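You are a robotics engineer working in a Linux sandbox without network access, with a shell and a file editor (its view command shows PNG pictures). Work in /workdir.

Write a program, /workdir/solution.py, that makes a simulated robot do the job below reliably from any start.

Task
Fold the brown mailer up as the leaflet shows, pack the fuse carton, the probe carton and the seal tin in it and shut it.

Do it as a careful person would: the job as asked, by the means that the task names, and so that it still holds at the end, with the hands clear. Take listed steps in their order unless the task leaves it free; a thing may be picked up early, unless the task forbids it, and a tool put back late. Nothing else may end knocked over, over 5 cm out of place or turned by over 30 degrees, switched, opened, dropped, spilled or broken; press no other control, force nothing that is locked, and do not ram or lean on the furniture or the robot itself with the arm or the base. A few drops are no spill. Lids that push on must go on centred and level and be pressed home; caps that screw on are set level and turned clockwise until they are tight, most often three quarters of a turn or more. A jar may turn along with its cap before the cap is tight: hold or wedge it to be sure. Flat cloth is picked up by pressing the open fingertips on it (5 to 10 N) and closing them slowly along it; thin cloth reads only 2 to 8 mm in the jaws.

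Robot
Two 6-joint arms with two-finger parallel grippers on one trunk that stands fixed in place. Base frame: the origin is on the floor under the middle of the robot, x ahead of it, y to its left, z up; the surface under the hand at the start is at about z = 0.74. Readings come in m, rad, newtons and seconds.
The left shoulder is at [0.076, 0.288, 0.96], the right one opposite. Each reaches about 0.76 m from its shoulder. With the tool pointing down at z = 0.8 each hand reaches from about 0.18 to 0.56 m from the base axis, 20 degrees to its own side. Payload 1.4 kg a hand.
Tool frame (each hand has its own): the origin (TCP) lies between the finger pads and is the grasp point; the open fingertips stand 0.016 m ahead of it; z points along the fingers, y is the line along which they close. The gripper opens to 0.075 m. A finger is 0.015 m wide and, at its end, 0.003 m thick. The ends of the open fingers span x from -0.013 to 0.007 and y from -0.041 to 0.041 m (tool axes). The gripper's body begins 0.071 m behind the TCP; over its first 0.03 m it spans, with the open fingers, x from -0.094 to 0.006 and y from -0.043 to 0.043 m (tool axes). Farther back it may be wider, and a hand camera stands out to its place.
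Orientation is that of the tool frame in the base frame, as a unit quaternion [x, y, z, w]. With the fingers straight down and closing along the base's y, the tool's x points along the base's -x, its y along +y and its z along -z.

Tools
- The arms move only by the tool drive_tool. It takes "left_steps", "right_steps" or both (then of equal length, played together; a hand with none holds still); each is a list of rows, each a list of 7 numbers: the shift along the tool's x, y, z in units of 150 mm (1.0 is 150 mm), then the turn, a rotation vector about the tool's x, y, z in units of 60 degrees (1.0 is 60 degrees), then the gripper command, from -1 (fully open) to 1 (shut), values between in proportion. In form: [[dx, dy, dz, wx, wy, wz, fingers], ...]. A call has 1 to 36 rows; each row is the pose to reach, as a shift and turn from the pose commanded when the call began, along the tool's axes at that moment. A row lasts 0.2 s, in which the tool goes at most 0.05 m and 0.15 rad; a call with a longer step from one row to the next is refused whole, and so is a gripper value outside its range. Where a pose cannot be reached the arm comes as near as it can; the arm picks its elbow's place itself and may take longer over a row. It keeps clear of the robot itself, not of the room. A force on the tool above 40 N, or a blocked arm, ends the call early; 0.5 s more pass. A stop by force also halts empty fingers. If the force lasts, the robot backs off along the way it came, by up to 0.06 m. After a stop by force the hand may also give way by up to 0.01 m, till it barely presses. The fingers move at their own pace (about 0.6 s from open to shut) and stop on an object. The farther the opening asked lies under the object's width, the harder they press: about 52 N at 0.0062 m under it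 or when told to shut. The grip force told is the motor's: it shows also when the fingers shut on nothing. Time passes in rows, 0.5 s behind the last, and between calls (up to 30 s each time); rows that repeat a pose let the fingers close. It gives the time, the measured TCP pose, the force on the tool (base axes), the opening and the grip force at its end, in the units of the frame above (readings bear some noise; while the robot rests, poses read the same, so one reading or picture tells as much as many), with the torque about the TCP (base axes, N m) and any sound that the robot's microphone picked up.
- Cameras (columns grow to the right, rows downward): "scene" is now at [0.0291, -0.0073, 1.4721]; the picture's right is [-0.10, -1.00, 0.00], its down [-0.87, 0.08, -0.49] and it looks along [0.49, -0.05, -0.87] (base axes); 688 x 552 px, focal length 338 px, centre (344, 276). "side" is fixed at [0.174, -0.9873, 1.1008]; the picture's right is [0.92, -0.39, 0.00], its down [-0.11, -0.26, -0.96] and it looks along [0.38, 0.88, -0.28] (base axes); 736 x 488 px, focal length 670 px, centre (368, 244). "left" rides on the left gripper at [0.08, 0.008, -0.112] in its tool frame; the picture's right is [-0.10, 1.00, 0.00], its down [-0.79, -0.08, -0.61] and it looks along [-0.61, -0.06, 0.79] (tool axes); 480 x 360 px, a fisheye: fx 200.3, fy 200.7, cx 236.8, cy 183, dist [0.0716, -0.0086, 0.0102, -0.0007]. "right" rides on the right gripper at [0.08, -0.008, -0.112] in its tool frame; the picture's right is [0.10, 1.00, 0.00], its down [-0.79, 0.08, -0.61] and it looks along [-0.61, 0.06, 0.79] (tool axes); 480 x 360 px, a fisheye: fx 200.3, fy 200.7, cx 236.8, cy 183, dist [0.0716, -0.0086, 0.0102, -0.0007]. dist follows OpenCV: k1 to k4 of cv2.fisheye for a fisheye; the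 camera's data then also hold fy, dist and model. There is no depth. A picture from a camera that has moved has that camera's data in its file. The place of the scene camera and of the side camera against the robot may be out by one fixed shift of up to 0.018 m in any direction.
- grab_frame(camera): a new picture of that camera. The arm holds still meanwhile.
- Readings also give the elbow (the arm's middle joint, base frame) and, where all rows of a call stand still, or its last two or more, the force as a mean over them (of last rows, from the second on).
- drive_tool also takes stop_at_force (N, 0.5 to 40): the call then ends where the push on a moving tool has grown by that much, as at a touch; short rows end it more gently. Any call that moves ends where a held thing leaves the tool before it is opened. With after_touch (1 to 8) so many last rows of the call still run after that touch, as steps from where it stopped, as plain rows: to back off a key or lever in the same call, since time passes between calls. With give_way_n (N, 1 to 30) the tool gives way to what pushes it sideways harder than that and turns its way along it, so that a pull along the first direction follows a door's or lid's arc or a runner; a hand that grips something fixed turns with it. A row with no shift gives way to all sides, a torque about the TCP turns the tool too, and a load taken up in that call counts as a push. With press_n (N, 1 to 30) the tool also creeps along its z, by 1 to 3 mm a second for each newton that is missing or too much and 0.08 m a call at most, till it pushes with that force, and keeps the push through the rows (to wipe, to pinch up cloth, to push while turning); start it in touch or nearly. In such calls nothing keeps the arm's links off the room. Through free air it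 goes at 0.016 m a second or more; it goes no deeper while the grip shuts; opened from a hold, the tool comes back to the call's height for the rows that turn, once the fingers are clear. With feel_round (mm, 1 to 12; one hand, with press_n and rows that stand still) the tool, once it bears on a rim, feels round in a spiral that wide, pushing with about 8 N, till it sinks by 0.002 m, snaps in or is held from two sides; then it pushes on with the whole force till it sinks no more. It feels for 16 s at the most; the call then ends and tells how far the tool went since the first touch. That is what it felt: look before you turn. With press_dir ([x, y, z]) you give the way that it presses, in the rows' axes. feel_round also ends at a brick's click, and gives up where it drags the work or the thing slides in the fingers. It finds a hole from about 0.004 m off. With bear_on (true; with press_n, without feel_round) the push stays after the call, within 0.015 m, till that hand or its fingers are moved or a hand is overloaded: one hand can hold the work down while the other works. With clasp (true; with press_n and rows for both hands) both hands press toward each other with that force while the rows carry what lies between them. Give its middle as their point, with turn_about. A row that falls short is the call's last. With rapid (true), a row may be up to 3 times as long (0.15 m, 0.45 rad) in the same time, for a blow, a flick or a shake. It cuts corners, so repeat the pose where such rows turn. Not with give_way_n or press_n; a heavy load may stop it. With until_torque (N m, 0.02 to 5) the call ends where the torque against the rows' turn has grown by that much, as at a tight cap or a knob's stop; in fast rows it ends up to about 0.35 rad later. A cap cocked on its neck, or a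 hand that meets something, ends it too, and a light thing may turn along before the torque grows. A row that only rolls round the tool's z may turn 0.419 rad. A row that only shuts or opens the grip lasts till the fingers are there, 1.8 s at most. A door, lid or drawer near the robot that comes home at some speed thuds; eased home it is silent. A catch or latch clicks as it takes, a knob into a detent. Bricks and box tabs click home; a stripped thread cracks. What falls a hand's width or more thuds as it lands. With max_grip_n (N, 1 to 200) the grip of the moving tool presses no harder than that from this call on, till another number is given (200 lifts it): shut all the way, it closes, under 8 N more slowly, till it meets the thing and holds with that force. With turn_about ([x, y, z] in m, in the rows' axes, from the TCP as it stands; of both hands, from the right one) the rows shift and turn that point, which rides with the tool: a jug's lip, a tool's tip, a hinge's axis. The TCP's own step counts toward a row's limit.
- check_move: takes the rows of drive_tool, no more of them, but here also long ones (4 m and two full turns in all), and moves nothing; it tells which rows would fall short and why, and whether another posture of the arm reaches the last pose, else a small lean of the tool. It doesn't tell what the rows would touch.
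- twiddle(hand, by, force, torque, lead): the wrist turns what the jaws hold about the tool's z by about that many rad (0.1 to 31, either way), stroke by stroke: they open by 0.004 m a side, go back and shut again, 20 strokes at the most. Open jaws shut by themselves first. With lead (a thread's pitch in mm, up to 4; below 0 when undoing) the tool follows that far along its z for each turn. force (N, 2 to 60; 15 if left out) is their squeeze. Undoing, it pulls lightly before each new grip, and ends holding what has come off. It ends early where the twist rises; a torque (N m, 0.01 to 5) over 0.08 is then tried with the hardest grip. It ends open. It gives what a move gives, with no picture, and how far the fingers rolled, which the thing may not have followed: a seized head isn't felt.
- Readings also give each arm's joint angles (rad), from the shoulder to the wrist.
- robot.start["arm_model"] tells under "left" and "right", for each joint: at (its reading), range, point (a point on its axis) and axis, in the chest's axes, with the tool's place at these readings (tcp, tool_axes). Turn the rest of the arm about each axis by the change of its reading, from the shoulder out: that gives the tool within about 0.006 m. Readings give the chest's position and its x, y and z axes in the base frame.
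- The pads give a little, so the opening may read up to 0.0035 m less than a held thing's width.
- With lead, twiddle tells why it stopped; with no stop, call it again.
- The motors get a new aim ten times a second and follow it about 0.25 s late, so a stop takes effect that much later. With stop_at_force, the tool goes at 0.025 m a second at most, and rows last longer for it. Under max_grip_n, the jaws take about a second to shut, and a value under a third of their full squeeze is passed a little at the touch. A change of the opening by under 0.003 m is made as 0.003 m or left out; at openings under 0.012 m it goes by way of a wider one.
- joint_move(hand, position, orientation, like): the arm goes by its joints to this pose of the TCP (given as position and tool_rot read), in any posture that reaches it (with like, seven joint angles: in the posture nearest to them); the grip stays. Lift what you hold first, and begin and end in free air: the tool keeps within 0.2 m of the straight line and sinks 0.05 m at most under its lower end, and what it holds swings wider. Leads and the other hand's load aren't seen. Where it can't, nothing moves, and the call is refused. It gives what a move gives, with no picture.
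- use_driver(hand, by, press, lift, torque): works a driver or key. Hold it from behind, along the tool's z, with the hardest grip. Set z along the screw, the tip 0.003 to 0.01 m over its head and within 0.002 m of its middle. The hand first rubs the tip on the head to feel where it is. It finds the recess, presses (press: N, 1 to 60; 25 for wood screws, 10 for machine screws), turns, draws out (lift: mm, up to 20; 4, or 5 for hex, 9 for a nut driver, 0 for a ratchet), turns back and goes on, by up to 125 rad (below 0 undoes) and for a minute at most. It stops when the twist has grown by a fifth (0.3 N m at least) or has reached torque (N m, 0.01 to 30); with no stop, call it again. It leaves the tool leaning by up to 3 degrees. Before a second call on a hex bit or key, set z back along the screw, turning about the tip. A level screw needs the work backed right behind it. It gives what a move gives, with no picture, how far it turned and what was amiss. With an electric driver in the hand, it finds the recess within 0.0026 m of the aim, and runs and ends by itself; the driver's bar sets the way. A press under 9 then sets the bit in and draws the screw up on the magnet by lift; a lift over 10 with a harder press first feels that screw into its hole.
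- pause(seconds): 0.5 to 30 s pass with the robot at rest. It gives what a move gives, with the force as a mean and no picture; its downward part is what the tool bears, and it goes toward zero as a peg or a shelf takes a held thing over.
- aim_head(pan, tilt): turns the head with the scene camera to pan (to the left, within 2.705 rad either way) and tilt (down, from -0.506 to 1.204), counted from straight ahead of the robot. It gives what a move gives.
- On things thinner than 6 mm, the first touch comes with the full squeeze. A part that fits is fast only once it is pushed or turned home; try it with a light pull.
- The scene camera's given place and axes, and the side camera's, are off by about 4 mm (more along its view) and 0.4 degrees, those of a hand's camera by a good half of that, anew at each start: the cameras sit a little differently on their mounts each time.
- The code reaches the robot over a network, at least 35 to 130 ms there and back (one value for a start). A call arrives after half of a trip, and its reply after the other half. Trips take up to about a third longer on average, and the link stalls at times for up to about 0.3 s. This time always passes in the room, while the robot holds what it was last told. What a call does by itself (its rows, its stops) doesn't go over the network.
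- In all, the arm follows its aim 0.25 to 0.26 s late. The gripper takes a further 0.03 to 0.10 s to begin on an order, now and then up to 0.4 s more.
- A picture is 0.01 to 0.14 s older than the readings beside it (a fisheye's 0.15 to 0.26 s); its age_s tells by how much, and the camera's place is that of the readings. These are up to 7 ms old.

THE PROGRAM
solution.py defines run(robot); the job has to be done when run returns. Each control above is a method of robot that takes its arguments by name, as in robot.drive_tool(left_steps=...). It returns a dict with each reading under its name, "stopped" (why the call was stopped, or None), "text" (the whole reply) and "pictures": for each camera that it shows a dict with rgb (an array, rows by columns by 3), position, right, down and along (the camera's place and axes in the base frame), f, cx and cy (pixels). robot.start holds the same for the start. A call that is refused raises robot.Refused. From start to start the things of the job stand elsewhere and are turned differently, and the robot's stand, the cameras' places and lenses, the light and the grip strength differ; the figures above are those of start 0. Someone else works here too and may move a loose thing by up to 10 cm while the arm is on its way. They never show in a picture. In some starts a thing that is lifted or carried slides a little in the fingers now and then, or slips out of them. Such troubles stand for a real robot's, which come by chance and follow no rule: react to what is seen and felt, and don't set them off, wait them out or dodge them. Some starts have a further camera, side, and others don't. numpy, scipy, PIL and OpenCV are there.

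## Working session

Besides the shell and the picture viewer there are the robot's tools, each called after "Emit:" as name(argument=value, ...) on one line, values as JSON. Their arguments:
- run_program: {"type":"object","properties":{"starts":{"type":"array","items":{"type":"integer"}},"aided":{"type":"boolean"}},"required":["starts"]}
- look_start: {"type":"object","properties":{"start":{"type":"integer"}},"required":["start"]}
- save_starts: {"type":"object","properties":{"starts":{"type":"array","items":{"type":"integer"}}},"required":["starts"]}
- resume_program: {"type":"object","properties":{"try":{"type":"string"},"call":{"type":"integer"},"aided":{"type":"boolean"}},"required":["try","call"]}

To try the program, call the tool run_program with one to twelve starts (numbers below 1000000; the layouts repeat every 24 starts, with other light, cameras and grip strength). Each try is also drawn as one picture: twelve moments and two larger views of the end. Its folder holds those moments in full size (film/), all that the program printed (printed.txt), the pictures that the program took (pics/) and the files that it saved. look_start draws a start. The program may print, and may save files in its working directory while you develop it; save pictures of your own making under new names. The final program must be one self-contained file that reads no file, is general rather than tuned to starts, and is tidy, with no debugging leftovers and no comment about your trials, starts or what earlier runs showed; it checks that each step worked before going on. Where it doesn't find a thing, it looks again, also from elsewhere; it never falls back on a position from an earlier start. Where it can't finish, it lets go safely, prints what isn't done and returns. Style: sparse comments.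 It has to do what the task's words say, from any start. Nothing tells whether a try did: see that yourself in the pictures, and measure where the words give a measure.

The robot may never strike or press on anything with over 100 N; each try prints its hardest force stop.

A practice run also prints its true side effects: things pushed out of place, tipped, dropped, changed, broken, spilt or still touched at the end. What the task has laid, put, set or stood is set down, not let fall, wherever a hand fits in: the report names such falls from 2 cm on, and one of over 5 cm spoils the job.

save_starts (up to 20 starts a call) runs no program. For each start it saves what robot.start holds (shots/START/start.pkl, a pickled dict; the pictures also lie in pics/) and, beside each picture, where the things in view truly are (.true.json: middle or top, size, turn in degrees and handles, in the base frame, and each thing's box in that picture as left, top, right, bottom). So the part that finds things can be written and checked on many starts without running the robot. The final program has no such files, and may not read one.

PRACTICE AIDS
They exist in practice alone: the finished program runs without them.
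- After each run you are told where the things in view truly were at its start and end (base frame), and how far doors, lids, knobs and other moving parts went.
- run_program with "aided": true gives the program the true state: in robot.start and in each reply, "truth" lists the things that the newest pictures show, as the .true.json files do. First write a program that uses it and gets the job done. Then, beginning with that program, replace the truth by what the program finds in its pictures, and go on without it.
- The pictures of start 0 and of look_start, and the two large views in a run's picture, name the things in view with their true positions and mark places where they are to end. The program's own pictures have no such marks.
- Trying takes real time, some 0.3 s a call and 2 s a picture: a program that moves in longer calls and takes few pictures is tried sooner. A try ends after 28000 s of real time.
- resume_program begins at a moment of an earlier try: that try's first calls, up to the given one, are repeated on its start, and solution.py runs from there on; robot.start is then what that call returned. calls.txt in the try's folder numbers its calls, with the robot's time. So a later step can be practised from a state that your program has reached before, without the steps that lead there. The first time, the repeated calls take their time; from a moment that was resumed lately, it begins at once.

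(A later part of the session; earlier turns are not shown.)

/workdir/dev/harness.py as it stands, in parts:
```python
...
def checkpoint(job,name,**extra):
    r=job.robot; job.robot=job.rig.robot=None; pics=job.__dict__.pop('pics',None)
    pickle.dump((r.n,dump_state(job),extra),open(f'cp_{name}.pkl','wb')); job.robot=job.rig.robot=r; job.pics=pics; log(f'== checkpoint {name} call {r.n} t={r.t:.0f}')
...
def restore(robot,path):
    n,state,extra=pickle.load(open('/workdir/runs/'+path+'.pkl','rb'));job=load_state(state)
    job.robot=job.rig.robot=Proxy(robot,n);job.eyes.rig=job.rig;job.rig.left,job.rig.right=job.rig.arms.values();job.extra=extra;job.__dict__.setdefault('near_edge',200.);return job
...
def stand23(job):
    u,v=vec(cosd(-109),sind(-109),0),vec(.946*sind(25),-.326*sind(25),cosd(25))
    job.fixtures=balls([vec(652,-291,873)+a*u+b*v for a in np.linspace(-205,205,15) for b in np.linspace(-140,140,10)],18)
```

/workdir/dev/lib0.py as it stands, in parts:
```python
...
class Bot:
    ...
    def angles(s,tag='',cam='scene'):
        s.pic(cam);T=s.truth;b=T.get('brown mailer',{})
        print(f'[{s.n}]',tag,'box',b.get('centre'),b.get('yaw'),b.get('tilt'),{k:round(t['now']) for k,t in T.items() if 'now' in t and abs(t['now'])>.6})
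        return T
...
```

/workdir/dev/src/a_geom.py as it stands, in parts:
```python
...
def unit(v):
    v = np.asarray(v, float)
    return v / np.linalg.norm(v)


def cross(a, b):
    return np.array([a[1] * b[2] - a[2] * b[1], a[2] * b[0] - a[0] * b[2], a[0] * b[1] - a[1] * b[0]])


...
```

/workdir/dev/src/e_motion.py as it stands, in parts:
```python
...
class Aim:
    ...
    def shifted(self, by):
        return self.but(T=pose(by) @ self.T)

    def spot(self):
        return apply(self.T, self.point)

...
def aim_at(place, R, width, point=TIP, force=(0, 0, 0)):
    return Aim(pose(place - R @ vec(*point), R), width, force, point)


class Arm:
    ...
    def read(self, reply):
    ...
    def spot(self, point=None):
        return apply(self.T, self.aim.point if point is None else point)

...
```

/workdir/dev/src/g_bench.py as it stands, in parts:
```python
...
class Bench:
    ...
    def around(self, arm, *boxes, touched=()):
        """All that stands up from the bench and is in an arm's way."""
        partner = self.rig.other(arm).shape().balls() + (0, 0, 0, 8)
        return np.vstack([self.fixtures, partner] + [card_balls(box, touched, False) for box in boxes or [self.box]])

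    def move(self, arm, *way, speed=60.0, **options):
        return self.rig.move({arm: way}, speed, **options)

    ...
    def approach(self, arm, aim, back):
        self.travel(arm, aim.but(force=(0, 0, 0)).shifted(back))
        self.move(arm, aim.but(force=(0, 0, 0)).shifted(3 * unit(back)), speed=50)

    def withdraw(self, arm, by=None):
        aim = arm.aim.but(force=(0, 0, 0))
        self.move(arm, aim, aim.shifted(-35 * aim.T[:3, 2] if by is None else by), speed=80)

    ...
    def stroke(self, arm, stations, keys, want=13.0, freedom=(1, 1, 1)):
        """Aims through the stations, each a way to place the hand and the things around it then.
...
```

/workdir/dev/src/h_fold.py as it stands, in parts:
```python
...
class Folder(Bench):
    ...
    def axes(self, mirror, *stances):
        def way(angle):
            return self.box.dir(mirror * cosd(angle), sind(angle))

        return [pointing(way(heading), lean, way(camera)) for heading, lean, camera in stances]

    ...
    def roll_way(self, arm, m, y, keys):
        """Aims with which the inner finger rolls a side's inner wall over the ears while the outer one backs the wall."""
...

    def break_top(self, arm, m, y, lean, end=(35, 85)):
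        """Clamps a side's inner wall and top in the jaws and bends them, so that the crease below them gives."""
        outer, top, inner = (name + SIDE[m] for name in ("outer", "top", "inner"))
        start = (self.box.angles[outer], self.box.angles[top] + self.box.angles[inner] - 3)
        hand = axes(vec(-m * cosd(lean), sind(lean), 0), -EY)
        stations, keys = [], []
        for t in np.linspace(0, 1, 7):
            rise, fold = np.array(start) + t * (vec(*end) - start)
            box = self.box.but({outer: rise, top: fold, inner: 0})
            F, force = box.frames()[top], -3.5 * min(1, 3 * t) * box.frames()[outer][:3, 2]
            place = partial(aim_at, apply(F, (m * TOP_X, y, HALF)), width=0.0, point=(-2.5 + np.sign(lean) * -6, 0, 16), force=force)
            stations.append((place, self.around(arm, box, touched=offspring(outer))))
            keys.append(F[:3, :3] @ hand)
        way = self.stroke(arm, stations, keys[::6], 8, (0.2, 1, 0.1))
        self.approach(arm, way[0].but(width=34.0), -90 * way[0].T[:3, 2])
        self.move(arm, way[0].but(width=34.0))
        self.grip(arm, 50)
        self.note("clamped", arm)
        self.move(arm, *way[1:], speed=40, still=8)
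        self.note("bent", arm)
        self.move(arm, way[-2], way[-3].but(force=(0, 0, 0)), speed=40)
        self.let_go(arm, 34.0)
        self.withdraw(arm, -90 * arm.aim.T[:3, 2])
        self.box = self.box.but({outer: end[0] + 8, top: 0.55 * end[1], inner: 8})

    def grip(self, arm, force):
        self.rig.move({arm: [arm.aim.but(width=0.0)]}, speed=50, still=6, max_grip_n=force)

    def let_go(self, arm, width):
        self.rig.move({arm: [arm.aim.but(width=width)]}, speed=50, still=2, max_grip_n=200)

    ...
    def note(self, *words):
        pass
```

Emit:
resume_program(try="023_start23", call=117, aided=true)

```text
start 23: the program ran to its end; ended at 315 s after 23 calls; force stops 0; side effects: spares box front is still touched; picture: runs/030_start23/film.png
truly, at the start (base frame, m): brown mailer middle [0.431, 0.051, 0.741], turned 2.0 degrees; fuse carton middle [0.232, 0.382, 0.748], turned 14.0 degrees; brown mailer inside top [0.431, 0.055, 0.743], turned 2.0 degrees; probe carton middle [0.26, 0.316, 0.75], turned -177.0 degrees; seal tin middle [0.248, -0.416, 0.748], turned -86.0 degrees; brown mailer left front ear middle [0.311, -0.047, 0.741], turned to -0.0 degrees (shut 90.0, open 0.0); brown mailer left lid wing middle [0.313, 0.237, 0.741], turned to 0.0 degrees (shut 90.0, open 0.0); brown mailer left back ear middle [0.305, 0.141, 0.741], turned to 0.0 degrees (shut 90.0, open 0.0); brown mailer left wall top middle [0.261, 0.046, 0.741], turned to 0.0 degrees (shut 90.0, open 0.0); brown mailer left inner wall middle [0.224, 0.045, 0.741], turned to 0.0 degrees (shut 90.0, open 0.0); brown mailer left outer wall middle [0.298, 0.047, 0.741], turned to 0.0 degrees (shut 90.0, open 0.0); brown mailer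 lid middle [0.425, 0.24, 0.741], turned to -0.0 degrees (shut 90.0, open 0.0); brown mailer front wall middle [0.433, -0.045, 0.741], turned to 0.0 degrees (shut 90.0, open 0.0); brown mailer back wall middle [0.428, 0.146, 0.741], turned to -0.0 degrees (shut 90.0, open 0.0); brown mailer tuck flap middle [0.423, 0.33, 0.741], turned to -0.0 degrees (shut 90.0, open 0.0); brown mailer right lid wing middle [0.538, 0.244, 0.741], turned to 0.0 degrees (shut 90.0, open 0.0)
truly, at the end (base frame, m): brown mailer middle [0.448, -0.002, 0.741], turned -89.0 degrees; fuse carton middle [0.232, 0.382, 0.748], turned 14.0 degrees; brown mailer inside top [0.452, -0.002, 0.743], turned -89.0 degrees; probe carton middle [0.26, 0.316, 0.75], turned -177.0 degrees; seal tin middle [0.248, -0.416, 0.748], turned -86.0 degrees; brown mailer front wall middle [0.413, -0.003, 0.762], turned to 141.8 degrees (shut 90.0, open 0.0); brown mailer back wall middle [0.517, -0.001, 0.775], turned to 77.3 degrees (shut 90.0, open 0.0); brown mailer right front ear middle [0.405, -0.122, 0.772], turned to -29.6 degrees (shut 90.0, open 0.0); brown mailer right outer wall middle [0.45, -0.135, 0.742], turned to 0.0 degrees (shut 90.0, open 0.0); brown mailer right back ear middle [0.519, -0.124, 0.773], turned to -1.1 degrees (shut 90.0, open 0.0); brown mailer lid middle [0.536, -0.001, 0.867], turned to 1.1 degrees (shut 90.0, open 0.0); brown mailer right wall top middle [0.451, -0.172, 0.742], turned to -0.0 degrees (shut 90.0, open 0.0); brown mailer right lid wing middle [0.538, -0.113, 0.867], turned to 0.0 degrees (shut 90.0, open 0.0); brown mailer left back ear middle [0.515, 0.121, 0.773], turned to -1.1 degrees (shut 90.0, open 0.0); brown mailer left front ear middle [0.401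, 0.115, 0.773], turned to -31.5 degrees (shut 90.0, open 0.0); brown mailer left outer wall middle [0.445, 0.13, 0.742], turned to 0.0 degrees (shut 90.0, open 0.0)
truly, parts that move: brown mailer left front ear turns from 90 (shut) to 0 (open) degrees: -0 at the start, -52.7 to -0 on the way, -31.5 at the end; brown mailer left lid wing turns from 90 (shut) to 0 (open) degrees: 0 at the start, 0 to 0 on the way, 0 at the end; brown mailer left back ear turns from 90 (shut) to 0 (open) degrees: 0 at the start, -1.1 to 0 on the way, -1.1 at the end; brown mailer left wall top turns from 90 (shut) to 0 (open) degrees: 0 at the start, 0 to 0 on the way, -0 at the end; brown mailer left inner wall turns from 90 (shut) to 0 (open) degrees: 0 at the start, 0 to 0 on the way, -0 at the end; brown mailer left outer wall turns from 90 (shut) to 0 (open) degrees: 0 at the start, 0 to 0 on the way, 0 at the end; brown mailer lid turns from 90 (shut) to 0 (open) degrees: -0 at the start, -0 to 1.2 on the way, 1.1 at the end; brown mailer front wall turns from 90 (shut) to 0 (open) degrees: 0 at the start, 0 to 153.7 on the way, 141.8 at the end
```

```bash
cd /workdir; cat runs/030_start23/out.txt | grep -v "\]     l at"
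```

```text
   stroke right room 12 bend 13 [(100, 45, 0), (134, 50, -7), (164, 57, -14)]
[123] under r at [  58.4 -116.6    5.1] off [-0.6  0.6  1.1] push [-0.2  0.2 -0.1] felt [-1.1  0.7 -2. ] w 36.0
[124] under box [443, -5, 741] -91.0 0 back=79 front=17 back_ear+=-1 lid=1 back_ear-=-1
[126] creased r at [ 60.7 -23.1  39.1] off [ 1.7 -1.1  0. ] push [-2.4  6.3 -7.5] felt [-0.7  5.6 -5.8] w 36.2
[127] creased box [443, -5, 741] -91.0 0 back=78 front_ear+=-1 front=135 back_ear+=-1 lid=1 back_ear-=-1
[128] pressed 6 r at [ 60.3 -18.6  36.3] off [ 1.3  3.4 -1.6] push [ -1.3   5.1 -12.4] felt [ 0.3  4.3 -9.7] w 36.2
[129] pressed 6 box [443, -5, 741] -91.0 0 back=78 front_ear+=-12 front=140 back_ear+=-1 lid=1 back_ear-=-1
[130] pressed 12 r at [ 61.  -18.8  31.1] off [ 2.   3.2 -5.6] push [  0.1   3.9 -17.1] felt [  1.5   2.6 -13.3] w 36.2
[131] pressed 12 box [443, -5, 741] -91.0 0 back=78 front_ear+=-24 front=146 back_ear+=-1 lid=1 back_ear-=-1 front_ear-=-24
[132] pressed 20 r at [ 63.6 -25.8  20.2] off [  4.6  -3.8 -14.9] push [  1.9   2.3 -23.3] felt [  1.4   2.2 -19.5] w 36.2
[133] pressed 20 box [443, -5, 741] -91.0 0 front_ear+=-53 back=78 front=154 back_ear+=-1 lid=1 front_ear-=-53 back_ear-=-1
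   ![134] stopped in row 8 (right hand): the arm was blocked (hand on something outside); the commanded pose is now the measured one
[135] pressed 28 r at [ 60.3 -25.1  22.1] off [0. 0. 0.] push [-0.4  1.2 -3.7] felt [-0.5  1.3 -3.7] w 36.2
[136] pressed 28 box [445, -2, 741] -90.0 0 front_ear+=-51 back=78 front=150 back_ear+=-1 lid=1 front_ear-=-42 back_ear-=-1
[137] dwelt r at [ 60.3 -25.1  22.1] off [ 0. -0. -0.] push [-0.5  1.3 -3.6] felt [-0.4  1.7 -3.6] w 36.2
[138] dwelt box [445, -2, 741] -90.0 0 front_ear+=-51 back=78 front=150 back_ear+=-1 lid=1 front_ear-=-43 back_ear-=-1
[139] back r at [ 60.6 -85.9  51. ] off [ 1.6 -3.6 -0.9] push [-3.2  4.1 -3.3] felt [ 0.9 -1.1  0.8] w 36.0
[140] back box [448, -2, 741] -89.0 0 front=142 back=77 front_ear+=-30 back_ear+=-1 lid=1 back_ear-=-1 front_ear-=-32
```

```bash
cd /workdir
cd dev; python3 - <<'E'
s=open('src/h_fold.py').read()
a=s.index('    def break_top')
s=s[:a]+'''    def hold_ears(self, arm, m, stance, out=44.0, force=12.0):
        """Sets a fingertip on each ear of one side and draws them down and together, which rights both walls."""
        ears = [end + "_ear" + SIDE[m] for end in ("front", "back")]
        edge = np.interp(out, (36, 58), (125.5, 113))
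        R, way = self.axes(-m, stance)[0], []
        for t in np.linspace(0, 1, 4):
            box = self.box.but({wall: self.box.angles[wall] * (1 - t) + 93 * t for wall in ("front", "back")})
            a, b = (box.on(ear, m * (EAR_X + out), side * edge, HALF) for ear, side in zip(ears, (-1, 1)))
            y = unit(b - a) * np.sign((b - a) @ R[:, 1])
            z = unit(R[:, 2] - y * (y @ R[:, 2]))
            way.append(aim_at((a + b) / 2, axes(z, cross(y, z)), min(np.linalg.norm(b - a) - 5, OPEN),
                              force=-np.interp(t, (0, 1), (0.5, 1)) * force * EZ))
        self.approach(arm, way[0], 30 * EZ)
        self.move(arm, way[0].but(force=(0, 0, 0)), way[0], speed=20)
        self.note("on ears", arm)
        self.move(arm, *way[1:], speed=8, still=3)
        self.note("ears held", arm)
        self.box = box.but({"front": 90, "back": 90})

'''+s[a:]
open('src/h_fold.py','w').write(s)
E
cd ..; cat > solution.py <<'E'
exec(open('/workdir/dev/harness.py').read())
def run(robot):
    job=restore(robot,'029_start23/cp_broken'); rig=job.rig; L,R=rig.left,rig.right; stand23(job)
    job.box=job.box.but({'front_ear-':98,'back_ear-':83,'front':82,'back':76})
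    job.withdraw(L)
    job.hold_ears(L,-1,(0,15,180)); checkpoint(job,'ears')
    way=job.roll_way(R,1,-5,job.axes(1,(160, 43, -90), (139, 36, -90), (122, 27, -90), (90, 26, -90)))
    job.approach(R,way[0],job.box.dir(25,0,10))
    for a,b in((0,4),(4,6),(6,8),(8,10),(10,11),(11,12)):
        job.move(R,*way[a:b],speed=40,still=3); job.note('roll',R)
    job.grip(R,50); job.note('squeezed',R); checkpoint(job,'squeezed')
    job.grip(R,18)
    job.move(R,R.aim.but(force=-25*EZ),speed=30,still=4); job.note('dragged',R)
    job.move(R,R.aim.but(force=(0,0,0))); job.let_go(R,40); job.note('let go',R)
    job.withdraw(R,70*EZ); job.withdraw(L); job.note('end',R)
E
cd dev; DOG=200 timeout 220 python3 mock.py 23 | grep -v "\]     l at" | cut -c1-150 | grep -v "box \[" | tail -30
```

```text
r at [136.  -29.2 132.9] off [-1.1  1.3  4.8] push [ 0.1  0.5 -2.1] felt [0. 0. 0.] w 34.0
[244] ears held l at [-111.6  -29.2   19.2] off [-17.  -29.2 -39.3] push [0.1 0.2 0.1] felt [0. 0. 0.] w 26.8
[244]     r at [136.  -29.2 132.9] off [-1.1  1.3  4.8] push [ 0.1  0.5 -2.1] felt [0. 0. 0.] w 34.0
== checkpoint ears call 245 t=11
   stroke right room 13 bend 26 [(160, 43, -90), (139, 36, -90), (122, 27, -90), (90, 26, -90)]
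[248] roll r at [ 89.3  -6.5 109.3] off [-5.8 -1.5  4.2] push [ 0.7 -0.7  0.7] felt [0. 0. 0.] w 72.6
[250] roll r at [ 45.  -14.   69.8] off [-2.7 -9.  -9.6] push [ 0.6 -0.5  1.6] felt [0. 0. 0.] w 75.0
[252] roll r at [ 56.9 -14.   38.1] off [  5.8  -9.  -11.9] push [-0.1  0.   0.4] felt [0. 0. 0.] w 61.5
[254] roll r at [ 75.6 -16.1  19.1] off [  7.3 -11.1 -13.8] push [ 0.4 -0.9  2.3] felt [0. 0. 0.] w 32.1
[256] roll r at [ 85.3 -14.6  20.1] off [ 6.  -9.6 -9.6] push [ 0.2 -0.4  0.7] felt [0. 0. 0.] w 21.2
[258] roll r at [ 95.3 -13.7  22.4] off [ 5.2 -8.7 -7.1] push [ 0.  -0.  -0.3] felt [0. 0. 0.] w 10.4
[260] squeezed r at [ 95.3 -13.7  22.4] off [ 5.2 -8.7 -7.1] push [ 0.  -0.  -0.3] felt [0. 0. 0.] w 0.0
== checkpoint squeezed call 261 t=29
[263] dragged r at [ 155.6 -125.7  -50.3] off [  65.5 -120.7  -79.8] push [ 0.1 -0.1 -0.2] felt [0. 0. 0.] w 0.0
[266] let go r at [90.6 -4.9 31.2] off [0.5 0.1 1.7] push [ 0.  -0.  -0.3] felt [0. 0. 0.] w 40.0
[269] end r at [ 89.4  -3.1 104.2] off [-0.6  1.9  4.7] push [-0.3  0.9 -1.5] felt [0. 0. 0.] w 40.0
 cpu 1.865278720855713
```

Emit:
resume_program(try="029_start23", call=238, aided=true)

```text
start 23: the program ran to its end; ended at 617 s after 33 calls; force stops 0; side effects: none; picture: runs/031_start23/film.png
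truly, at the start (base frame, m): brown mailer middle [0.431, 0.051, 0.741], turned 2.0 degrees; fuse carton middle [0.232, 0.382, 0.748], turned 14.0 degrees; brown mailer inside top [0.431, 0.055, 0.743], turned 2.0 degrees; probe carton middle [0.26, 0.316, 0.75], turned -177.0 degrees; seal tin middle [0.248, -0.416, 0.748], turned -86.0 degrees; brown mailer left front ear middle [0.311, -0.047, 0.741], turned to -0.0 degrees (shut 90.0, open 0.0); brown mailer left lid wing middle [0.313, 0.237, 0.741], turned to 0.0 degrees (shut 90.0, open 0.0); brown mailer left back ear middle [0.305, 0.141, 0.741], turned to 0.0 degrees (shut 90.0, open 0.0); brown mailer left wall top middle [0.261, 0.046, 0.741], turned to 0.0 degrees (shut 90.0, open 0.0); brown mailer left inner wall middle [0.224, 0.045, 0.741], turned to 0.0 degrees (shut 90.0, open 0.0); brown mailer left outer wall middle [0.298, 0.047, 0.741], turned to 0.0 degrees (shut 90.0, open 0.0); brown mailer lid middle [0.425, 0.24, 0.741], turned to -0.0 degrees (shut 90.0, open 0.0); brown mailer front wall middle [0.433, -0.045, 0.741], turned to 0.0 degrees (shut 90.0, open 0.0); brown mailer back wall middle [0.428, 0.146, 0.741], turned to -0.0 degrees (shut 90.0, open 0.0); brown mailer tuck flap middle [0.423, 0.33, 0.741], turned to -0.0 degrees (shut 90.0, open 0.0); brown mailer right lid wing middle [0.538, 0.244, 0.741], turned to 0.0 degrees (shut 90.0, open 0.0)
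truly, at the end (base frame, m): brown mailer middle [0.454, -0.01, 0.741], turned -87.0 degrees; fuse carton middle [0.232, 0.382, 0.748], turned 14.0 degrees; brown mailer inside top [0.458, -0.01, 0.743], turned -87.0 degrees; probe carton middle [0.26, 0.316, 0.75], turned -177.0 degrees; seal tin middle [0.248, -0.416, 0.748], turned -86.0 degrees; brown mailer right inner wall middle [0.46, -0.119, 0.813], turned to 66.2 degrees (shut 90.0, open 0.0); brown mailer right wall top middle [0.461, -0.15, 0.798], turned to 42.0 degrees (shut 90.0, open 0.0); brown mailer right front ear middle [0.42, -0.108, 0.778], turned to 87.8 degrees (shut 90.0, open 0.0); brown mailer left lid wing middle [0.541, 0.107, 0.866], turned to 0.0 degrees (shut 90.0, open 0.0); brown mailer right outer wall middle [0.46, -0.13, 0.768], turned to 51.4 degrees (shut 90.0, open 0.0); brown mailer right back ear middle [0.5, -0.106, 0.779], turned to 83.4 degrees (shut 90.0, open 0.0); brown mailer left back ear middle [0.49, 0.094, 0.779], turned to 75.9 degrees (shut 90.0, open 0.0); brown mailer right lid wing middle [0.553, -0.117, 0.866], turned to 0.0 degrees (shut 90.0, open 0.0); brown mailer left front ear middle [0.409, 0.079, 0.778], turned to 98.0 degrees (shut 90.0, open 0.0); brown mailer front wall middle [0.387, -0.014, 0.775], turned to 81.6 degrees (shut 90.0, open 0.0); brown mailer lid middle [0.547, -0.005, 0.865], turned to -5.2 degrees (shut 90.0, open 0.0)
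truly, parts that move: brown mailer left front ear turns from 90 (shut) to 0 (open) degrees: -0 at the start, -0 to 100 on the way, 98 at the end; brown mailer left lid wing turns from 90 (shut) to 0 (open) degrees: 0 at the start, 0 to 0 on the way, 0 at the end; brown mailer left back ear turns from 90 (shut) to 0 (open) degrees: 0 at the start, 0 to 82.6 on the way, 75.9 at the end; brown mailer left wall top turns from 90 (shut) to 0 (open) degrees: 0 at the start, 0 to 0 on the way, -0 at the end; brown mailer left inner wall turns from 90 (shut) to 0 (open) degrees: 0 at the start, 0 to 0 on the way, -0 at the end; brown mailer left outer wall turns from 90 (shut) to 0 (open) degrees: 0 at the start, 0 to 0.3 on the way, 0.3 at the end; brown mailer lid turns from 90 (shut) to 0 (open) degrees: -0 at the start, -5.2 to 0.9 on the way, -5.2 at the end; brown mailer front wall turns from 90 (shut) to 0 (open) degrees: 0 at the start, 0 to 83.9 on the way, 81.6 at the end
```

```bash
cd /workdir; cat runs/031_start23/out.txt | grep -v "\]     [lr] at"
```

```text
[242] on ears l at [-93.1   4.2  66.5] off [ 1.5  0.8 -1.6] push [-0.2 -0.3 -5.3] felt [ 2.3  3.1 -6.2] w 56.8
[243] on ears box [447, -4, 741] -91.0 0 back_ear-=82 front_ear-=98 inner+=13 top+=41 front_ear+=91 outer+=36 front=84
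[244] ears held l at [-97.5  -3.5  54.6] off [-2.9 -3.4 -4. ] push [  0.3  -0.1 -11. ] felt [  1.    2.1 -10.9] w 27.2
[245] ears held box [447, -4, 742] -91.0 0 front_ear-=100 back_ear-=78 inner+=13 top+=41 front_ear+=91 front=82
== checkpoint ears call 245 t=580
   stroke right room 13 bend 26 [(160, 43, -90), (139, 36, -90), (122, 27, -90), (90, 26, -90)]
[248] roll r at [ 90.8  -4.2 109.1] off [-4.3  0.8  4. ] push [-0.7  0.2 -0.6] felt [-0.6 -1.4 -0.4] w 73.0
[249] roll box [447, -4, 742] -91.0 0 inner+=19 top+=51 front_ear-=100 back_ear-=78 outer+=62 front_ear+=91 back_ear+=89
[250] roll r at [44.2 -6.5 79. ] off [-3.4 -1.5 -0.4] push [-0.1 -0.8 -0.3] felt [-1.4  1.1 -0.9] w 73.0
[251] roll box [447, -4, 742] -91.0 0 inner+=25 top+=68 front_ear-=100 back_ear-=78 front_ear+=91 outer+=81 back_ear+=89
[252] roll r at [47.1 -4.8 56.3] off [-4.   0.2  6.3] push [-0.5  1.7 -4.9] felt [-0.9  2.  -4. ] w 62.0
[253] roll box [447, -4, 741] -91.0 0 inner+=57 top+=58 outer+=84 front_ear+=91 front_ear-=99 back_ear-=78 back_ear+=89 front=82
[254] roll r at [68.5 -2.  35.7] off [0.1 3.  2.8] push [-0.4  0.3 -2.9] felt [ 0.3  0.1 -3.5] w 32.2
[255] roll box [447, -4, 741] -91.0 0 inner+=77 top+=71 outer+=90 front_ear+=92 back_ear+=90 front_ear-=99 back_ear-=78 front=82
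[256] roll r at [80.3 -2.2 31.7] off [1.  2.8 2. ] push [-0.3 -0.2 -2.3] felt [ 0.6 -0.3 -2.4] w 19.6
[257] roll box [447, -4, 741] -91.0 0 inner+=97 outer+=90 top+=70 front_ear+=90 back_ear+=90 front_ear-=100 back_ear-=79 front=82
[258] roll r at [89.  -0.4 31.6] off [-1.1  4.6  2.1] push [ 0.5 -1.5 -0.6] felt [ 2.  -2.8 -0.6] w 11.6
[259] roll box [448, -4, 741] -91.0 0 inner+=109 outer+=90 top+=69 front_ear+=90 back_ear+=90 front_ear-=100 back_ear-=79 front=82
[260] squeezed r at [90.3  3.3 32. ] off [0.2 8.3 2.5] push [ 0.7 -3.   1.2] felt [ 2.2 -2.9  1.1] w 9.2
[261] squeezed box [449, -6, 742] -89.0 0 inner+=111 outer+=90 top+=69 front_ear+=90 back_ear+=90 front_ear-=98 back_ear-=76 front=83
== checkpoint squeezed call 261 t=601
   ![263] stopped in row 14 (right hand): the arm was blocked; the commanded pose is now the measured one
[264] dragged r at [92.2  4.7 29.7] off [0. 0. 0.] push [-0.  -1.1  0.5] felt [ 0.1 -0.5 -0.1] w 9.2
[265] dragged box [450, -7, 742] -88.0 0 inner+=111 outer+=90 top+=69 front_ear+=90 back_ear+=90 front_ear-=98 back_ear-=75 front=83
[267] let go r at [92.3  5.6 29.2] off [ 0.1  0.9 -0.5] push [ 0.4 -1.   1.7] felt [ 0.7 -0.3 -0.2] w 40.2
[268] let go box [451, -8, 741] -88.0 0 outer+=89 inner+=94 top+=62 front_ear+=89 back_ear+=90 front_ear-=98 back_ear-=75 front=83
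[270] end r at [94.6  2.5 95.2] off [ 2.4 -2.1 -4.4] push [-0.4  0.6  0.8] felt [-0.4 -0.6  1.2] w 40.2
[271] end box [454, -10, 741] -87.0 0 inner+=66 top+=42 front_ear+=88 outer+=51 back_ear+=83 back_ear-=76 front_ear-=98 front=82 lid=-5
```

```bash
cd /workdir; ls runs/031_start23/pics | grep png | tr '\n' ' '; cat dev/mont.py; tail -3 runs/031_start23/calls.txt | cut -c1-200
```

```text
286_right.png 291_left.png 294_left.png 298_right.png 300_right.png 302_right.png 304_right.png 306_right.png 308_right.png 310_right.png 314_right.png 318_right.png 321_right.png import sys,glob
from PIL import Image,ImageDraw
import numpy as np
# mont.py run_glob cols width names...   name may be  007_side or 007_side:x0,y0,x1,y1
d=sorted(glob.glob('/workdir/runs/'+sys.argv[1]+'*'))[-1];cols=int(sys.argv[2]);w=int(sys.argv[3]);ims=[]
for n in sys.argv[4:]:
    n,_,c=n.partition(':')
    for f in sorted(glob.glob(f'{d}/pics/{n}*.png'))or sorted(glob.glob(f'{d}/{n}*.png')):
        im=Image.open(f).convert('RGB')
        if c: im=im.crop(tuple(map(int,c.split(','))))
        im=Image.fromarray((255*(np.array(im)/255)**.7).astype('u1')).resize((w,int(w*im.height/im.width)),Image.LANCZOS)
        ImageDraw.Draw(im).text((3,3),f.split('/')[-1][:-4],fill=(255,0,0),font_size=16);ims.append(im)
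h=max(i.height for i in ims);W=Image.new('RGB',(cols*w,h*((len(ims)+cols-1)//cols)))
for i,im in enumerate(ims):W.paste(im,(i%cols*w,i//cols*h))
W.save('/workdir/pics/m.png');print(d,len(ims),W.size)
269 613.5 s drive_tool
270 616.5 s drive_tool
271 616.6 s grab_frame
```

```bash
cd /workdir; python3 dev/mont.py 031 2 640 291_left 294_left 308_right 310_right
```

```text
/workdir/runs/031_start23 4 (1280, 960)
```

View /workdir/pics/m.png

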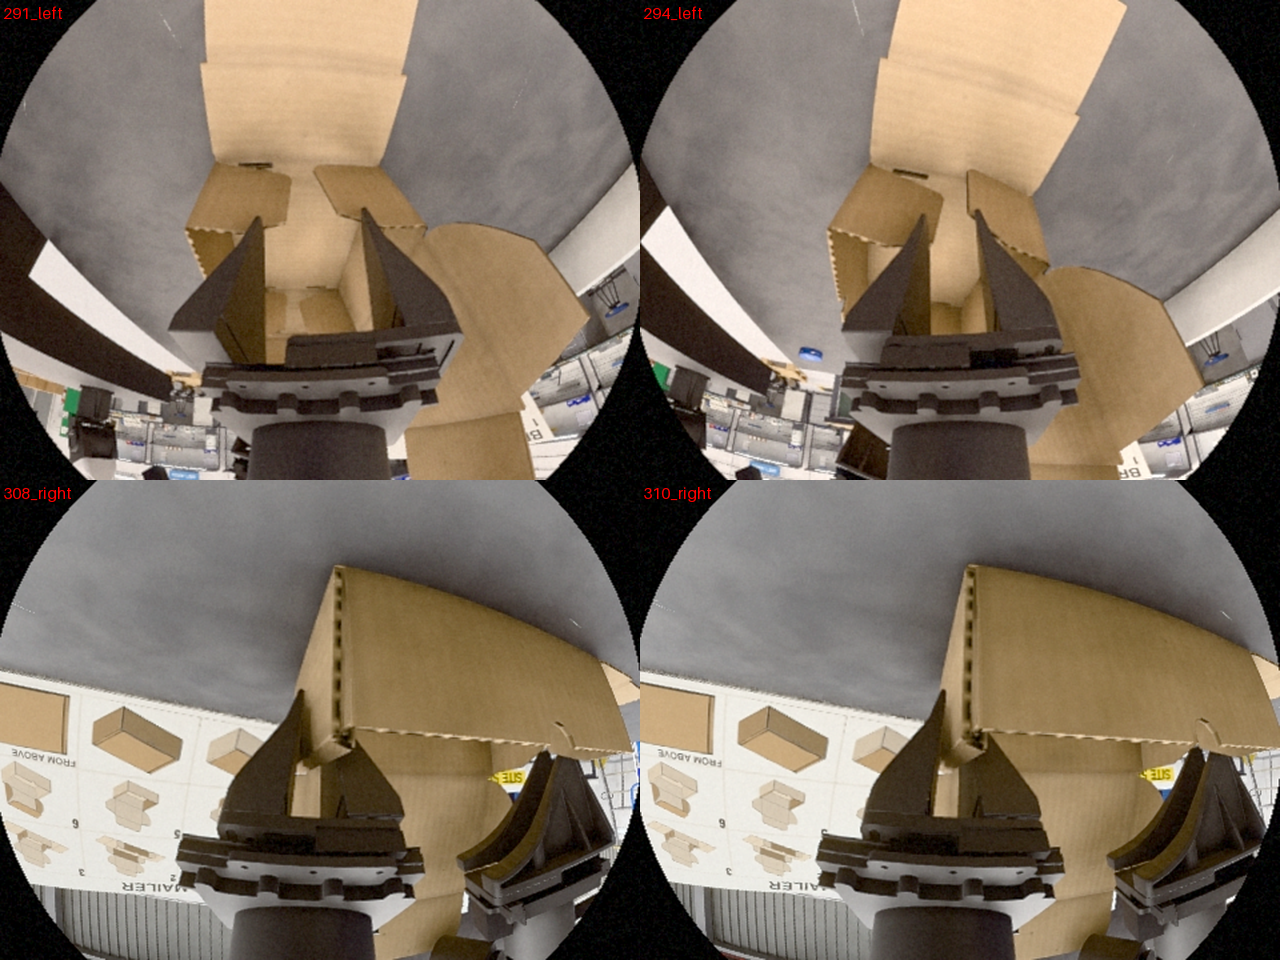

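```bash
cd /workdir
cd dev; python3 - <<'E'
s=open('src/h_fold.py').read()
a=s.index('    def hold_ears');b=s.index('    def break_top')
s=s[:a]+'''    def draw_ears(self, arm, m, walls, keys):
        """Pinches the ears of the given walls lightly and slides down them, which draws the walls upright."""
        ears = {wall + "_ear" + SIDE[m]: 90 for wall in ("front", "back")}
        out, stations = 58 if len(walls) == 2 else 42, []
        for t in np.linspace(0, 1, 4):
            box = self.box.but(ears | {wall: self.box.angles[wall] + min(1, 2 * t) * (92 - self.box.angles[wall]) for wall in walls})
            high = FLOOR_Y + 40 - 26 * t
            place = np.mean([box.on(wall + "_ear" + SIDE[m], m * (EAR_X + out), high if wall == "back" else -high, HALF)
                             for wall in walls], axis=0)
            stations.append((partial(aim_at, place, width=0.0, point=(-5, 0, 8), force=-9 * min(1, 3 * t) * EZ),
                             self.around(arm, box, touched=ears)))
        way = self.stroke(arm, stations, keys, 8, (0.5, 0.5, 0.1))
        self.approach(arm, way[0].but(width=40.0), 45 * EZ)
        self.move(arm, way[0].but(width=40.0))
        self.grip(arm, 5)
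        self.note("pinched", arm)
        drift = np.zeros(3)
        for aim in way[1:]:
            self.move(arm, aim.shifted(drift), speed=20, still=2)
            drift += 0.8 * (aim.spot() - arm.spot()) * (1, 1, 0.5)
            self.note("drawn", arm)
        self.box = box.but(dict.fromkeys(walls, 90))

'''+s[b:]
open('src/h_fold.py','w').write(s)
E
cd ..; cat > solution.py <<'E'
exec(open('/workdir/dev/harness.py').read())
def run(robot):
    job=restore(robot,'029_start23/cp_broken'); rig=job.rig; L,R=rig.left,rig.right; stand23(job)
    job.box=job.box.but({'front_ear-':98,'back_ear-':83,'front':82,'back':76})
    job.withdraw(L)
    job.draw_ears(L,-1,['back'],job.axes(1,(90,15,-90)))
    job.move(L,Aim(L.T,0.)); job.let_go(L,36); job.withdraw(L,60*EZ); job.box=job.box.but({'back':82}); job.note('back',L,'scene')
    job.draw_ears(L,-1,['front','back'],job.axes(1,(90,15,-90)))
    job.grip(L,20); job.note('both',L,'scene'); checkpoint(job,'ears')
    way=job.roll_way(R,1,-5,job.axes(1,(160, 43, -90), (139, 36, -90), (122, 27, -90), (90, 26, -90)))
    job.approach(R,way[0],job.box.dir(25,0,10))
    for a,b in((0,4),(4,6),(6,8),(8,10),(10,11),(11,12)):
        job.move(R,*way[a:b],speed=40,still=3); job.note('roll',R)
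    job.grip(R,50); job.note('squeezed',R); checkpoint(job,'squeezed')
    job.let_go(R,14); job.grip(R,12)
    job.move(R,R.aim.but(force=-20*EZ),speed=30,still=4); job.note('dragged',R)
    job.move(R,R.aim.but(force=(0,0,0))); job.let_go(R,40); job.note('let go',R)
    job.withdraw(R,70*EZ); job.note('end',R)
E
cd dev; DOG=200 timeout 220 python3 mock.py 23 | grep -v "\]     [lr] at" | cut -c1-150 | grep -v "box \[" | tail -30; grep stroke /tmp/mock/out.txt
```

```text
1.1] push [0.1 0.1 0.8] felt [0. 0. 0.] w 0.0
[266] both l at [-95.6  -1.4  -2.4] off [-19.1 -36.8 -41.1] push [0.1 0.1 0.8] felt [0. 0. 0.] w 0.0
== checkpoint ears call 267 t=39
   stroke right room 13 bend 26 [(160, 43, -90), (139, 36, -90), (122, 27, -90), (90, 26, -90)]
[270] roll r at [ 89.3  -6.5 109.3] off [-5.8 -1.5  4.2] push [ 0.7 -0.7  0.7] felt [0. 0. 0.] w 72.6
[272] roll r at [ 45.  -14.   69.8] off [-2.7 -9.  -9.6] push [ 0.6 -0.5  1.6] felt [0. 0. 0.] w 75.0
[274] roll r at [ 56.9 -14.   38.1] off [  5.8  -9.  -11.9] push [-0.1  0.   0.4] felt [0. 0. 0.] w 61.5
[276] roll r at [ 75.6 -16.1  19.1] off [  7.3 -11.1 -13.8] push [ 0.4 -0.9  2.3] felt [0. 0. 0.] w 32.1
[278] roll r at [ 85.3 -14.6  20.1] off [ 6.  -9.6 -9.6] push [ 0.2 -0.4  0.7] felt [0. 0. 0.] w 21.2
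[280] roll r at [ 95.3 -13.7  22.4] off [ 5.2 -8.7 -7.1] push [ 0.  -0.  -0.3] felt [0. 0. 0.] w 10.4
[282] squeezed r at [ 95.3 -13.7  22.4] off [ 5.2 -8.7 -7.1] push [ 0.  -0.  -0.3] felt [0. 0. 0.] w 0.0
== checkpoint squeezed call 283 t=56
[286] dragged r at [ 141.8 -100.2  -39.3] off [ 51.7 -95.2 -68.8] push [ 0.1 -0.1 -0.2] felt [0. 0. 0.] w 0.0
[289] let go r at [90.6 -4.9 31.2] off [0.5 0.1 1.7] push [ 0.  -0.  -0.3] felt [0. 0. 0.] w 40.0
[291] end r at [ 89.4  -3.1 104.2] off [-0.6  1.9  4.7] push [-0.3  0.9 -1.5] felt [0. 0. 0.] w 40.0
 cpu 2.6797280311584473
   stroke left room 8 bend 36 [(90, 15, -90)]
   stroke left room 8 bend 17 [(90, 15, -90)]
   stroke right room 13 bend 26 [(160, 43, -90), (139, 36, -90), (122, 27, -90), (90, 26, -90)]
```

```bash
cd /workdir; sed -i "s/\['back'\],job.axes(1,(90,15,-90))/['back'],job.axes(1,(90,42,-90))/; s/'back'\],job.axes(1,(90,15,-90))/'back'],job.axes(1,(90,29,-90))/" solution.py; cd dev; DOG=200 timeout 220 python3 mock.py 23 | tail -1; grep stroke /tmp/mock/out.txt
```

```text
 cpu 2.5681633949279785
   stroke left room 8 bend 4 [(90, 29, -90)]
   stroke right room 13 bend 26 [(160, 43, -90), (139, 36, -90), (122, 27, -90), (90, 26, -90)]
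```

Emit:
resume_program(try="029_start23", call=238, aided=true)

```text
start 23: the program ran to its end; ended at 645 s after 55 calls; force stops 0; side effects: spares box left front ear is still touched; spares box left side is still touched; picture: runs/032_start23/film.png
truly, at the start (base frame, m): brown mailer middle [0.431, 0.051, 0.741], turned 2.0 degrees; fuse carton middle [0.232, 0.382, 0.748], turned 14.0 degrees; brown mailer inside top [0.431, 0.055, 0.743], turned 2.0 degrees; probe carton middle [0.26, 0.316, 0.75], turned -177.0 degrees; seal tin middle [0.248, -0.416, 0.748], turned -86.0 degrees; brown mailer left front ear middle [0.311, -0.047, 0.741], turned to -0.0 degrees (shut 90.0, open 0.0); brown mailer left lid wing middle [0.313, 0.237, 0.741], turned to 0.0 degrees (shut 90.0, open 0.0); brown mailer left back ear middle [0.305, 0.141, 0.741], turned to 0.0 degrees (shut 90.0, open 0.0); brown mailer left wall top middle [0.261, 0.046, 0.741], turned to 0.0 degrees (shut 90.0, open 0.0); brown mailer left inner wall middle [0.224, 0.045, 0.741], turned to 0.0 degrees (shut 90.0, open 0.0); brown mailer left outer wall middle [0.298, 0.047, 0.741], turned to 0.0 degrees (shut 90.0, open 0.0); brown mailer lid middle [0.425, 0.24, 0.741], turned to -0.0 degrees (shut 90.0, open 0.0); brown mailer front wall middle [0.433, -0.045, 0.741], turned to 0.0 degrees (shut 90.0, open 0.0); brown mailer back wall middle [0.428, 0.146, 0.741], turned to -0.0 degrees (shut 90.0, open 0.0); brown mailer tuck flap middle [0.423, 0.33, 0.741], turned to -0.0 degrees (shut 90.0, open 0.0); brown mailer right lid wing middle [0.538, 0.244, 0.741], turned to 0.0 degrees (shut 90.0, open 0.0)
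truly, at the end (base frame, m): brown mailer middle [0.441, -0.011, 0.743], turned -94.0 degrees; fuse carton middle [0.232, 0.382, 0.748], turned 14.0 degrees; brown mailer inside top [0.445, -0.011, 0.744], turned -94.0 degrees; probe carton middle [0.26, 0.316, 0.75], turned -177.0 degrees; seal tin middle [0.248, -0.416, 0.748], turned -86.0 degrees; brown mailer left front ear middle [0.416, 0.09, 0.774], turned to 83.7 degrees (shut 90.0, open 0.0); brown mailer right inner wall middle [0.433, -0.117, 0.815], turned to 69.8 degrees (shut 90.0, open 0.0); brown mailer left outer wall middle [0.452, 0.121, 0.742], turned to 0.9 degrees (shut 90.0, open 0.0); brown mailer left back ear middle [0.491, 0.09, 0.778], turned to 71.8 degrees (shut 90.0, open 0.0); brown mailer right wall top middle [0.431, -0.15, 0.802], turned to 41.3 degrees (shut 90.0, open 0.0); brown mailer left wall top middle [0.454, 0.159, 0.742], turned to 0.1 degrees (shut 90.0, open 0.0); brown mailer right back ear middle [0.474, -0.111, 0.782], turned to 83.4 degrees (shut 90.0, open 0.0); brown mailer right outer wall middle [0.432, -0.129, 0.772], turned to 51.7 degrees (shut 90.0, open 0.0); brown mailer right front ear middle [0.401, -0.102, 0.776], turned to 90.0 degrees (shut 90.0, open 0.0); brown mailer right lid wing middle [0.518, -0.128, 0.871], turned to 0.0 degrees (shut 90.0, open 0.0); brown mailer left inner wall middle [0.457, 0.195, 0.742], turned to 0.0 degrees (shut 90.0, open 0.0)
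truly, parts that move: brown mailer left front ear turns from 90 (shut) to 0 (open) degrees: -0 at the start, -0 to 98.8 on the way, 83.7 at the end; brown mailer left lid wing turns from 90 (shut) to 0 (open) degrees: 0 at the start, 0 to 0 on the way, 0 at the end; brown mailer left back ear turns from 90 (shut) to 0 (open) degrees: 0 at the start, 0 to 91.1 on the way, 71.8 at the end; brown mailer left wall top turns from 90 (shut) to 0 (open) degrees: 0 at the start, 0 to 0.1 on the way, 0.1 at the end; brown mailer left inner wall turns from 90 (shut) to 0 (open) degrees: 0 at the start, 0 to 0 on the way, 0 at the end; brown mailer left outer wall turns from 90 (shut) to 0 (open) degrees: 0 at the start, 0 to 0.9 on the way, 0.9 at the end; brown mailer lid turns from 90 (shut) to 0 (open) degrees: -0 at the start, -0 to 0.9 on the way, 0.7 at the end; brown mailer front wall turns from 90 (shut) to 0 (open) degrees: 0 at the start, 0 to 92.2 on the way, 92.2 at the end
```

```bash
cd /workdir; cat runs/032_start23/out.txt | grep -v "\]     [lr] at"
```

```text
[243] pinched l at [-95.2  28.6  46.7] off [-0.2 -1.8 -3.7] push [-0.3 -0.6  0.9] felt [ 0.1  0.1 -0.5] w 2.8
[244] pinched box [448, -2, 742] -91.0 0 back_ear-=90 front_ear-=98 inner+=13 top+=41 back=76 front_ear+=91 front=82
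[245] drawn l at [-92.5  23.8  39.8] off [2.5 2.5 4.6] push [-0.5 -0.7 -9. ] felt [ -0.2  -0.5 -11.3] w 2.8
[246] drawn box [447, -2, 742] -91.0 0 back_ear-=90 front_ear-=98 inner+=13 top+=41 back=84 front_ear+=91
[247] drawn l at [-90.8  29.8  35. ] off [ 6.2 13.  14.1] push [ -0.1  -0.8 -11.3] felt [ -0.5  -1.6 -11.8] w 2.8
[248] drawn box [447, -2, 742] -91.0 0 back_ear-=91 front_ear-=98 inner+=13 back=82 top+=41 front_ear+=91 front=90
[249] drawn l at [-89.9  32.3  33.6] off [10.4 24.1 26.3] push [  0.3  -0.5 -12.7] felt [  0.5  -1.2 -16.5] w 3.2
[250] drawn box [447, -2, 742] -91.0 0 back_ear-=91 front_ear-=99 inner+=13 back=80 top+=41 front_ear+=91 front=92
[253] back l at [-91.6  37.2  87.4] off [-2.   0.3  0.7] push [ 0.3 -0.  -0.4] felt [ 0.8 -0.2  0.7] w 36.0
[254] back box [447, -2, 741] -91.0 0 back_ear-=83 inner+=13 front_ear-=98 top+=41 front_ear+=91 lid=1 back=79 outer+=38
   stroke left room 8 bend 4 [(90, 29, -90)]
[258] pinched l at [-96.8  -2.2  45. ] off [-1.8 -2.2 -4.2] push [ 0.  -0.3  1.3] felt [ 0.1  0.2 -0.6] w 2.6
[259] pinched box [447, -2, 742] -90.0 0 front_ear-=90 back_ear-=83 outer-=1 inner+=13 top+=41 front=82 front_ear+=91 back=79
[260] drawn l at [-101.3   -4.7   34.8] off [-6.3 -4.7  0.6] push [  1.1   1.6 -11.1] felt [  1.8   3.5 -13.4] w 3.0
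[261] drawn box [438, -2, 742] -91.0 0 front_ear-=82 back_ear-=77 inner+=13 top+=41 front=92 front_ear+=91 back=81
[262] drawn l at [-96.    0.6  17.3] off [-6.  -3.1 -4.6] push [ 0.7 -0.1 -9. ] felt [  0.7   0.5 -10.3] w 2.8
[263] drawn box [439, -6, 742] -96.0 0 front_ear-=82 back_ear-=74 inner+=13 top+=41 front=92 front_ear+=91 outer+=38
[264] drawn l at [-95.9   0.5  17.3] off [-6.7 -2.8  2.1] push [  1.4   1.8 -12.2] felt [  1.9   1.5 -13.8] w 2.8
[265] drawn box [439, -6, 742] -96.0 0 front_ear-=82 back_ear-=74 inner+=13 top+=41 front=92 front_ear+=91 outer+=38
[266] both l at [-95.8   0.4  17.1] off [-6.6 -2.9  2. ] push [  1.4   1.8 -12.2] felt [  1.4   1.4 -13.9] w 2.2
[267] both box [439, -6, 742] -96.0 0 front_ear-=82 back_ear-=74 inner+=13 top+=41 front=92 front_ear+=91 outer+=38
== checkpoint ears call 267 t=611
   stroke right room 13 bend 27 [(160, 43, -90), (139, 36, -90), (122, 27, -90), (90, 26, -90)]
[270] roll r at [ 90.8  -3.9 110.3] off [-4.3  1.1  5.2] push [-0.5 -0.  -0.3] felt [-0.3 -2.   0.1] w 72.2
[271] roll box [439, -6, 742] -96.0 0 front_ear-=82 inner+=18 top+=49 back_ear-=74 outer+=65 back_ear+=83 front_ear+=91
[272] roll r at [46.3 -6.9 76.3] off [-1.4 -1.9 -3.1] push [-0.3 -0.7 -0.8] felt [ 0.1 -0.8 -1.5] w 75.0
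[273] roll box [439, -6, 741] -96.0 0 inner+=26 top+=70 front_ear-=82 outer+=80 back_ear+=87 back_ear-=74 front_ear+=91
[274] roll r at [45.7  0.7 61.7] off [-5.4  5.7 11.7] push [-0.9  1.2 -5.4] felt [ 0.3  0.8 -5.5] w 67.2
[275] roll box [440, -6, 741] -95.0 0 inner+=53 top+=55 front_ear-=84 outer+=85 back_ear+=94 back_ear-=74 front_ear+=91 back=79
[276] roll r at [69.8  1.1 34.5] off [1.5 6.1 1.6] push [ 0.  -1.4 -1.1] felt [-0.3 -0.2 -1.9] w 33.6
[277] roll box [440, -6, 741] -95.0 0 inner+=101 outer+=89 top+=49 front_ear-=85 back_ear+=89 front_ear+=91 back_ear-=74 back=79
[278] roll r at [79.5  1.  31.7] off [0.2 6.  2. ] push [ 0.2 -1.3 -1.1] felt [-0.8 -0.2 -1.1] w 22.8
[279] roll box [440, -6, 742] -95.0 0 inner+=111 outer+=89 top+=50 front_ear-=85 back_ear+=89 front_ear+=91 back_ear-=74 back=80
[280] roll r at [89.2  1.8 30.7] off [-0.9  6.8  1.2] push [ 0.7 -2.4  0.7] felt [-0.2 -0.2 -0. ] w 12.0
[281] roll box [440, -6, 742] -95.0 0 inner+=122 outer+=90 top+=54 front_ear-=85 back_ear+=90 front_ear+=90 back_ear-=74
[282] squeezed r at [93.6  3.7 29.4] off [ 3.5  8.7 -0.1] push [-0.2 -2.8  0.4] felt [ 1.9 -2.1  1.8] w 8.8
[283] squeezed box [441, -9, 742] -94.0 0 inner+=122 outer+=90 top+=57 front_ear-=84 back_ear+=90 front_ear+=90 back_ear-=72
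== checkpoint squeezed call 283 t=631
   ![286] stopped in row 12 (right hand): the arm was blocked; the commanded pose is now the measured one
[287] dragged r at [94.8  2.1 18.3] off [0. 0. 0.] push [ 0.2 -1.1  0. ] felt [ 0.4 -0.6 -0.1] w 9.6
[288] dragged box [443, -10, 742] -94.0 0 outer+=90 inner+=119 front_ear-=84 back_ear+=90 top+=61 front_ear+=90 back_ear-=72 back=82
[290] let go r at [92.8  1.6 18.3] off [-2.  -0.5  0.1] push [ 0.2  0.4 -0. ] felt [-0.   0.5 -0. ] w 39.6
[291] let go box [442, -10, 742] -94.0 0 outer+=89 inner+=103 front_ear-=84 back_ear+=89 top+=58 front_ear+=90 back_ear-=72 back=82
[292] end r at [93.2  0.6 87.6] off [-1.5 -1.4 -0.6] push [0.2 0.6 0.3] felt [-0.1 -0.2 -0.3] w 39.6
[293] end box [441, -11, 743] -94.0 1 front_ear-=84 inner+=70 outer-=1 back_ear-=72 top+=41 back_ear+=83 outer+=52 front_ear+=90
```

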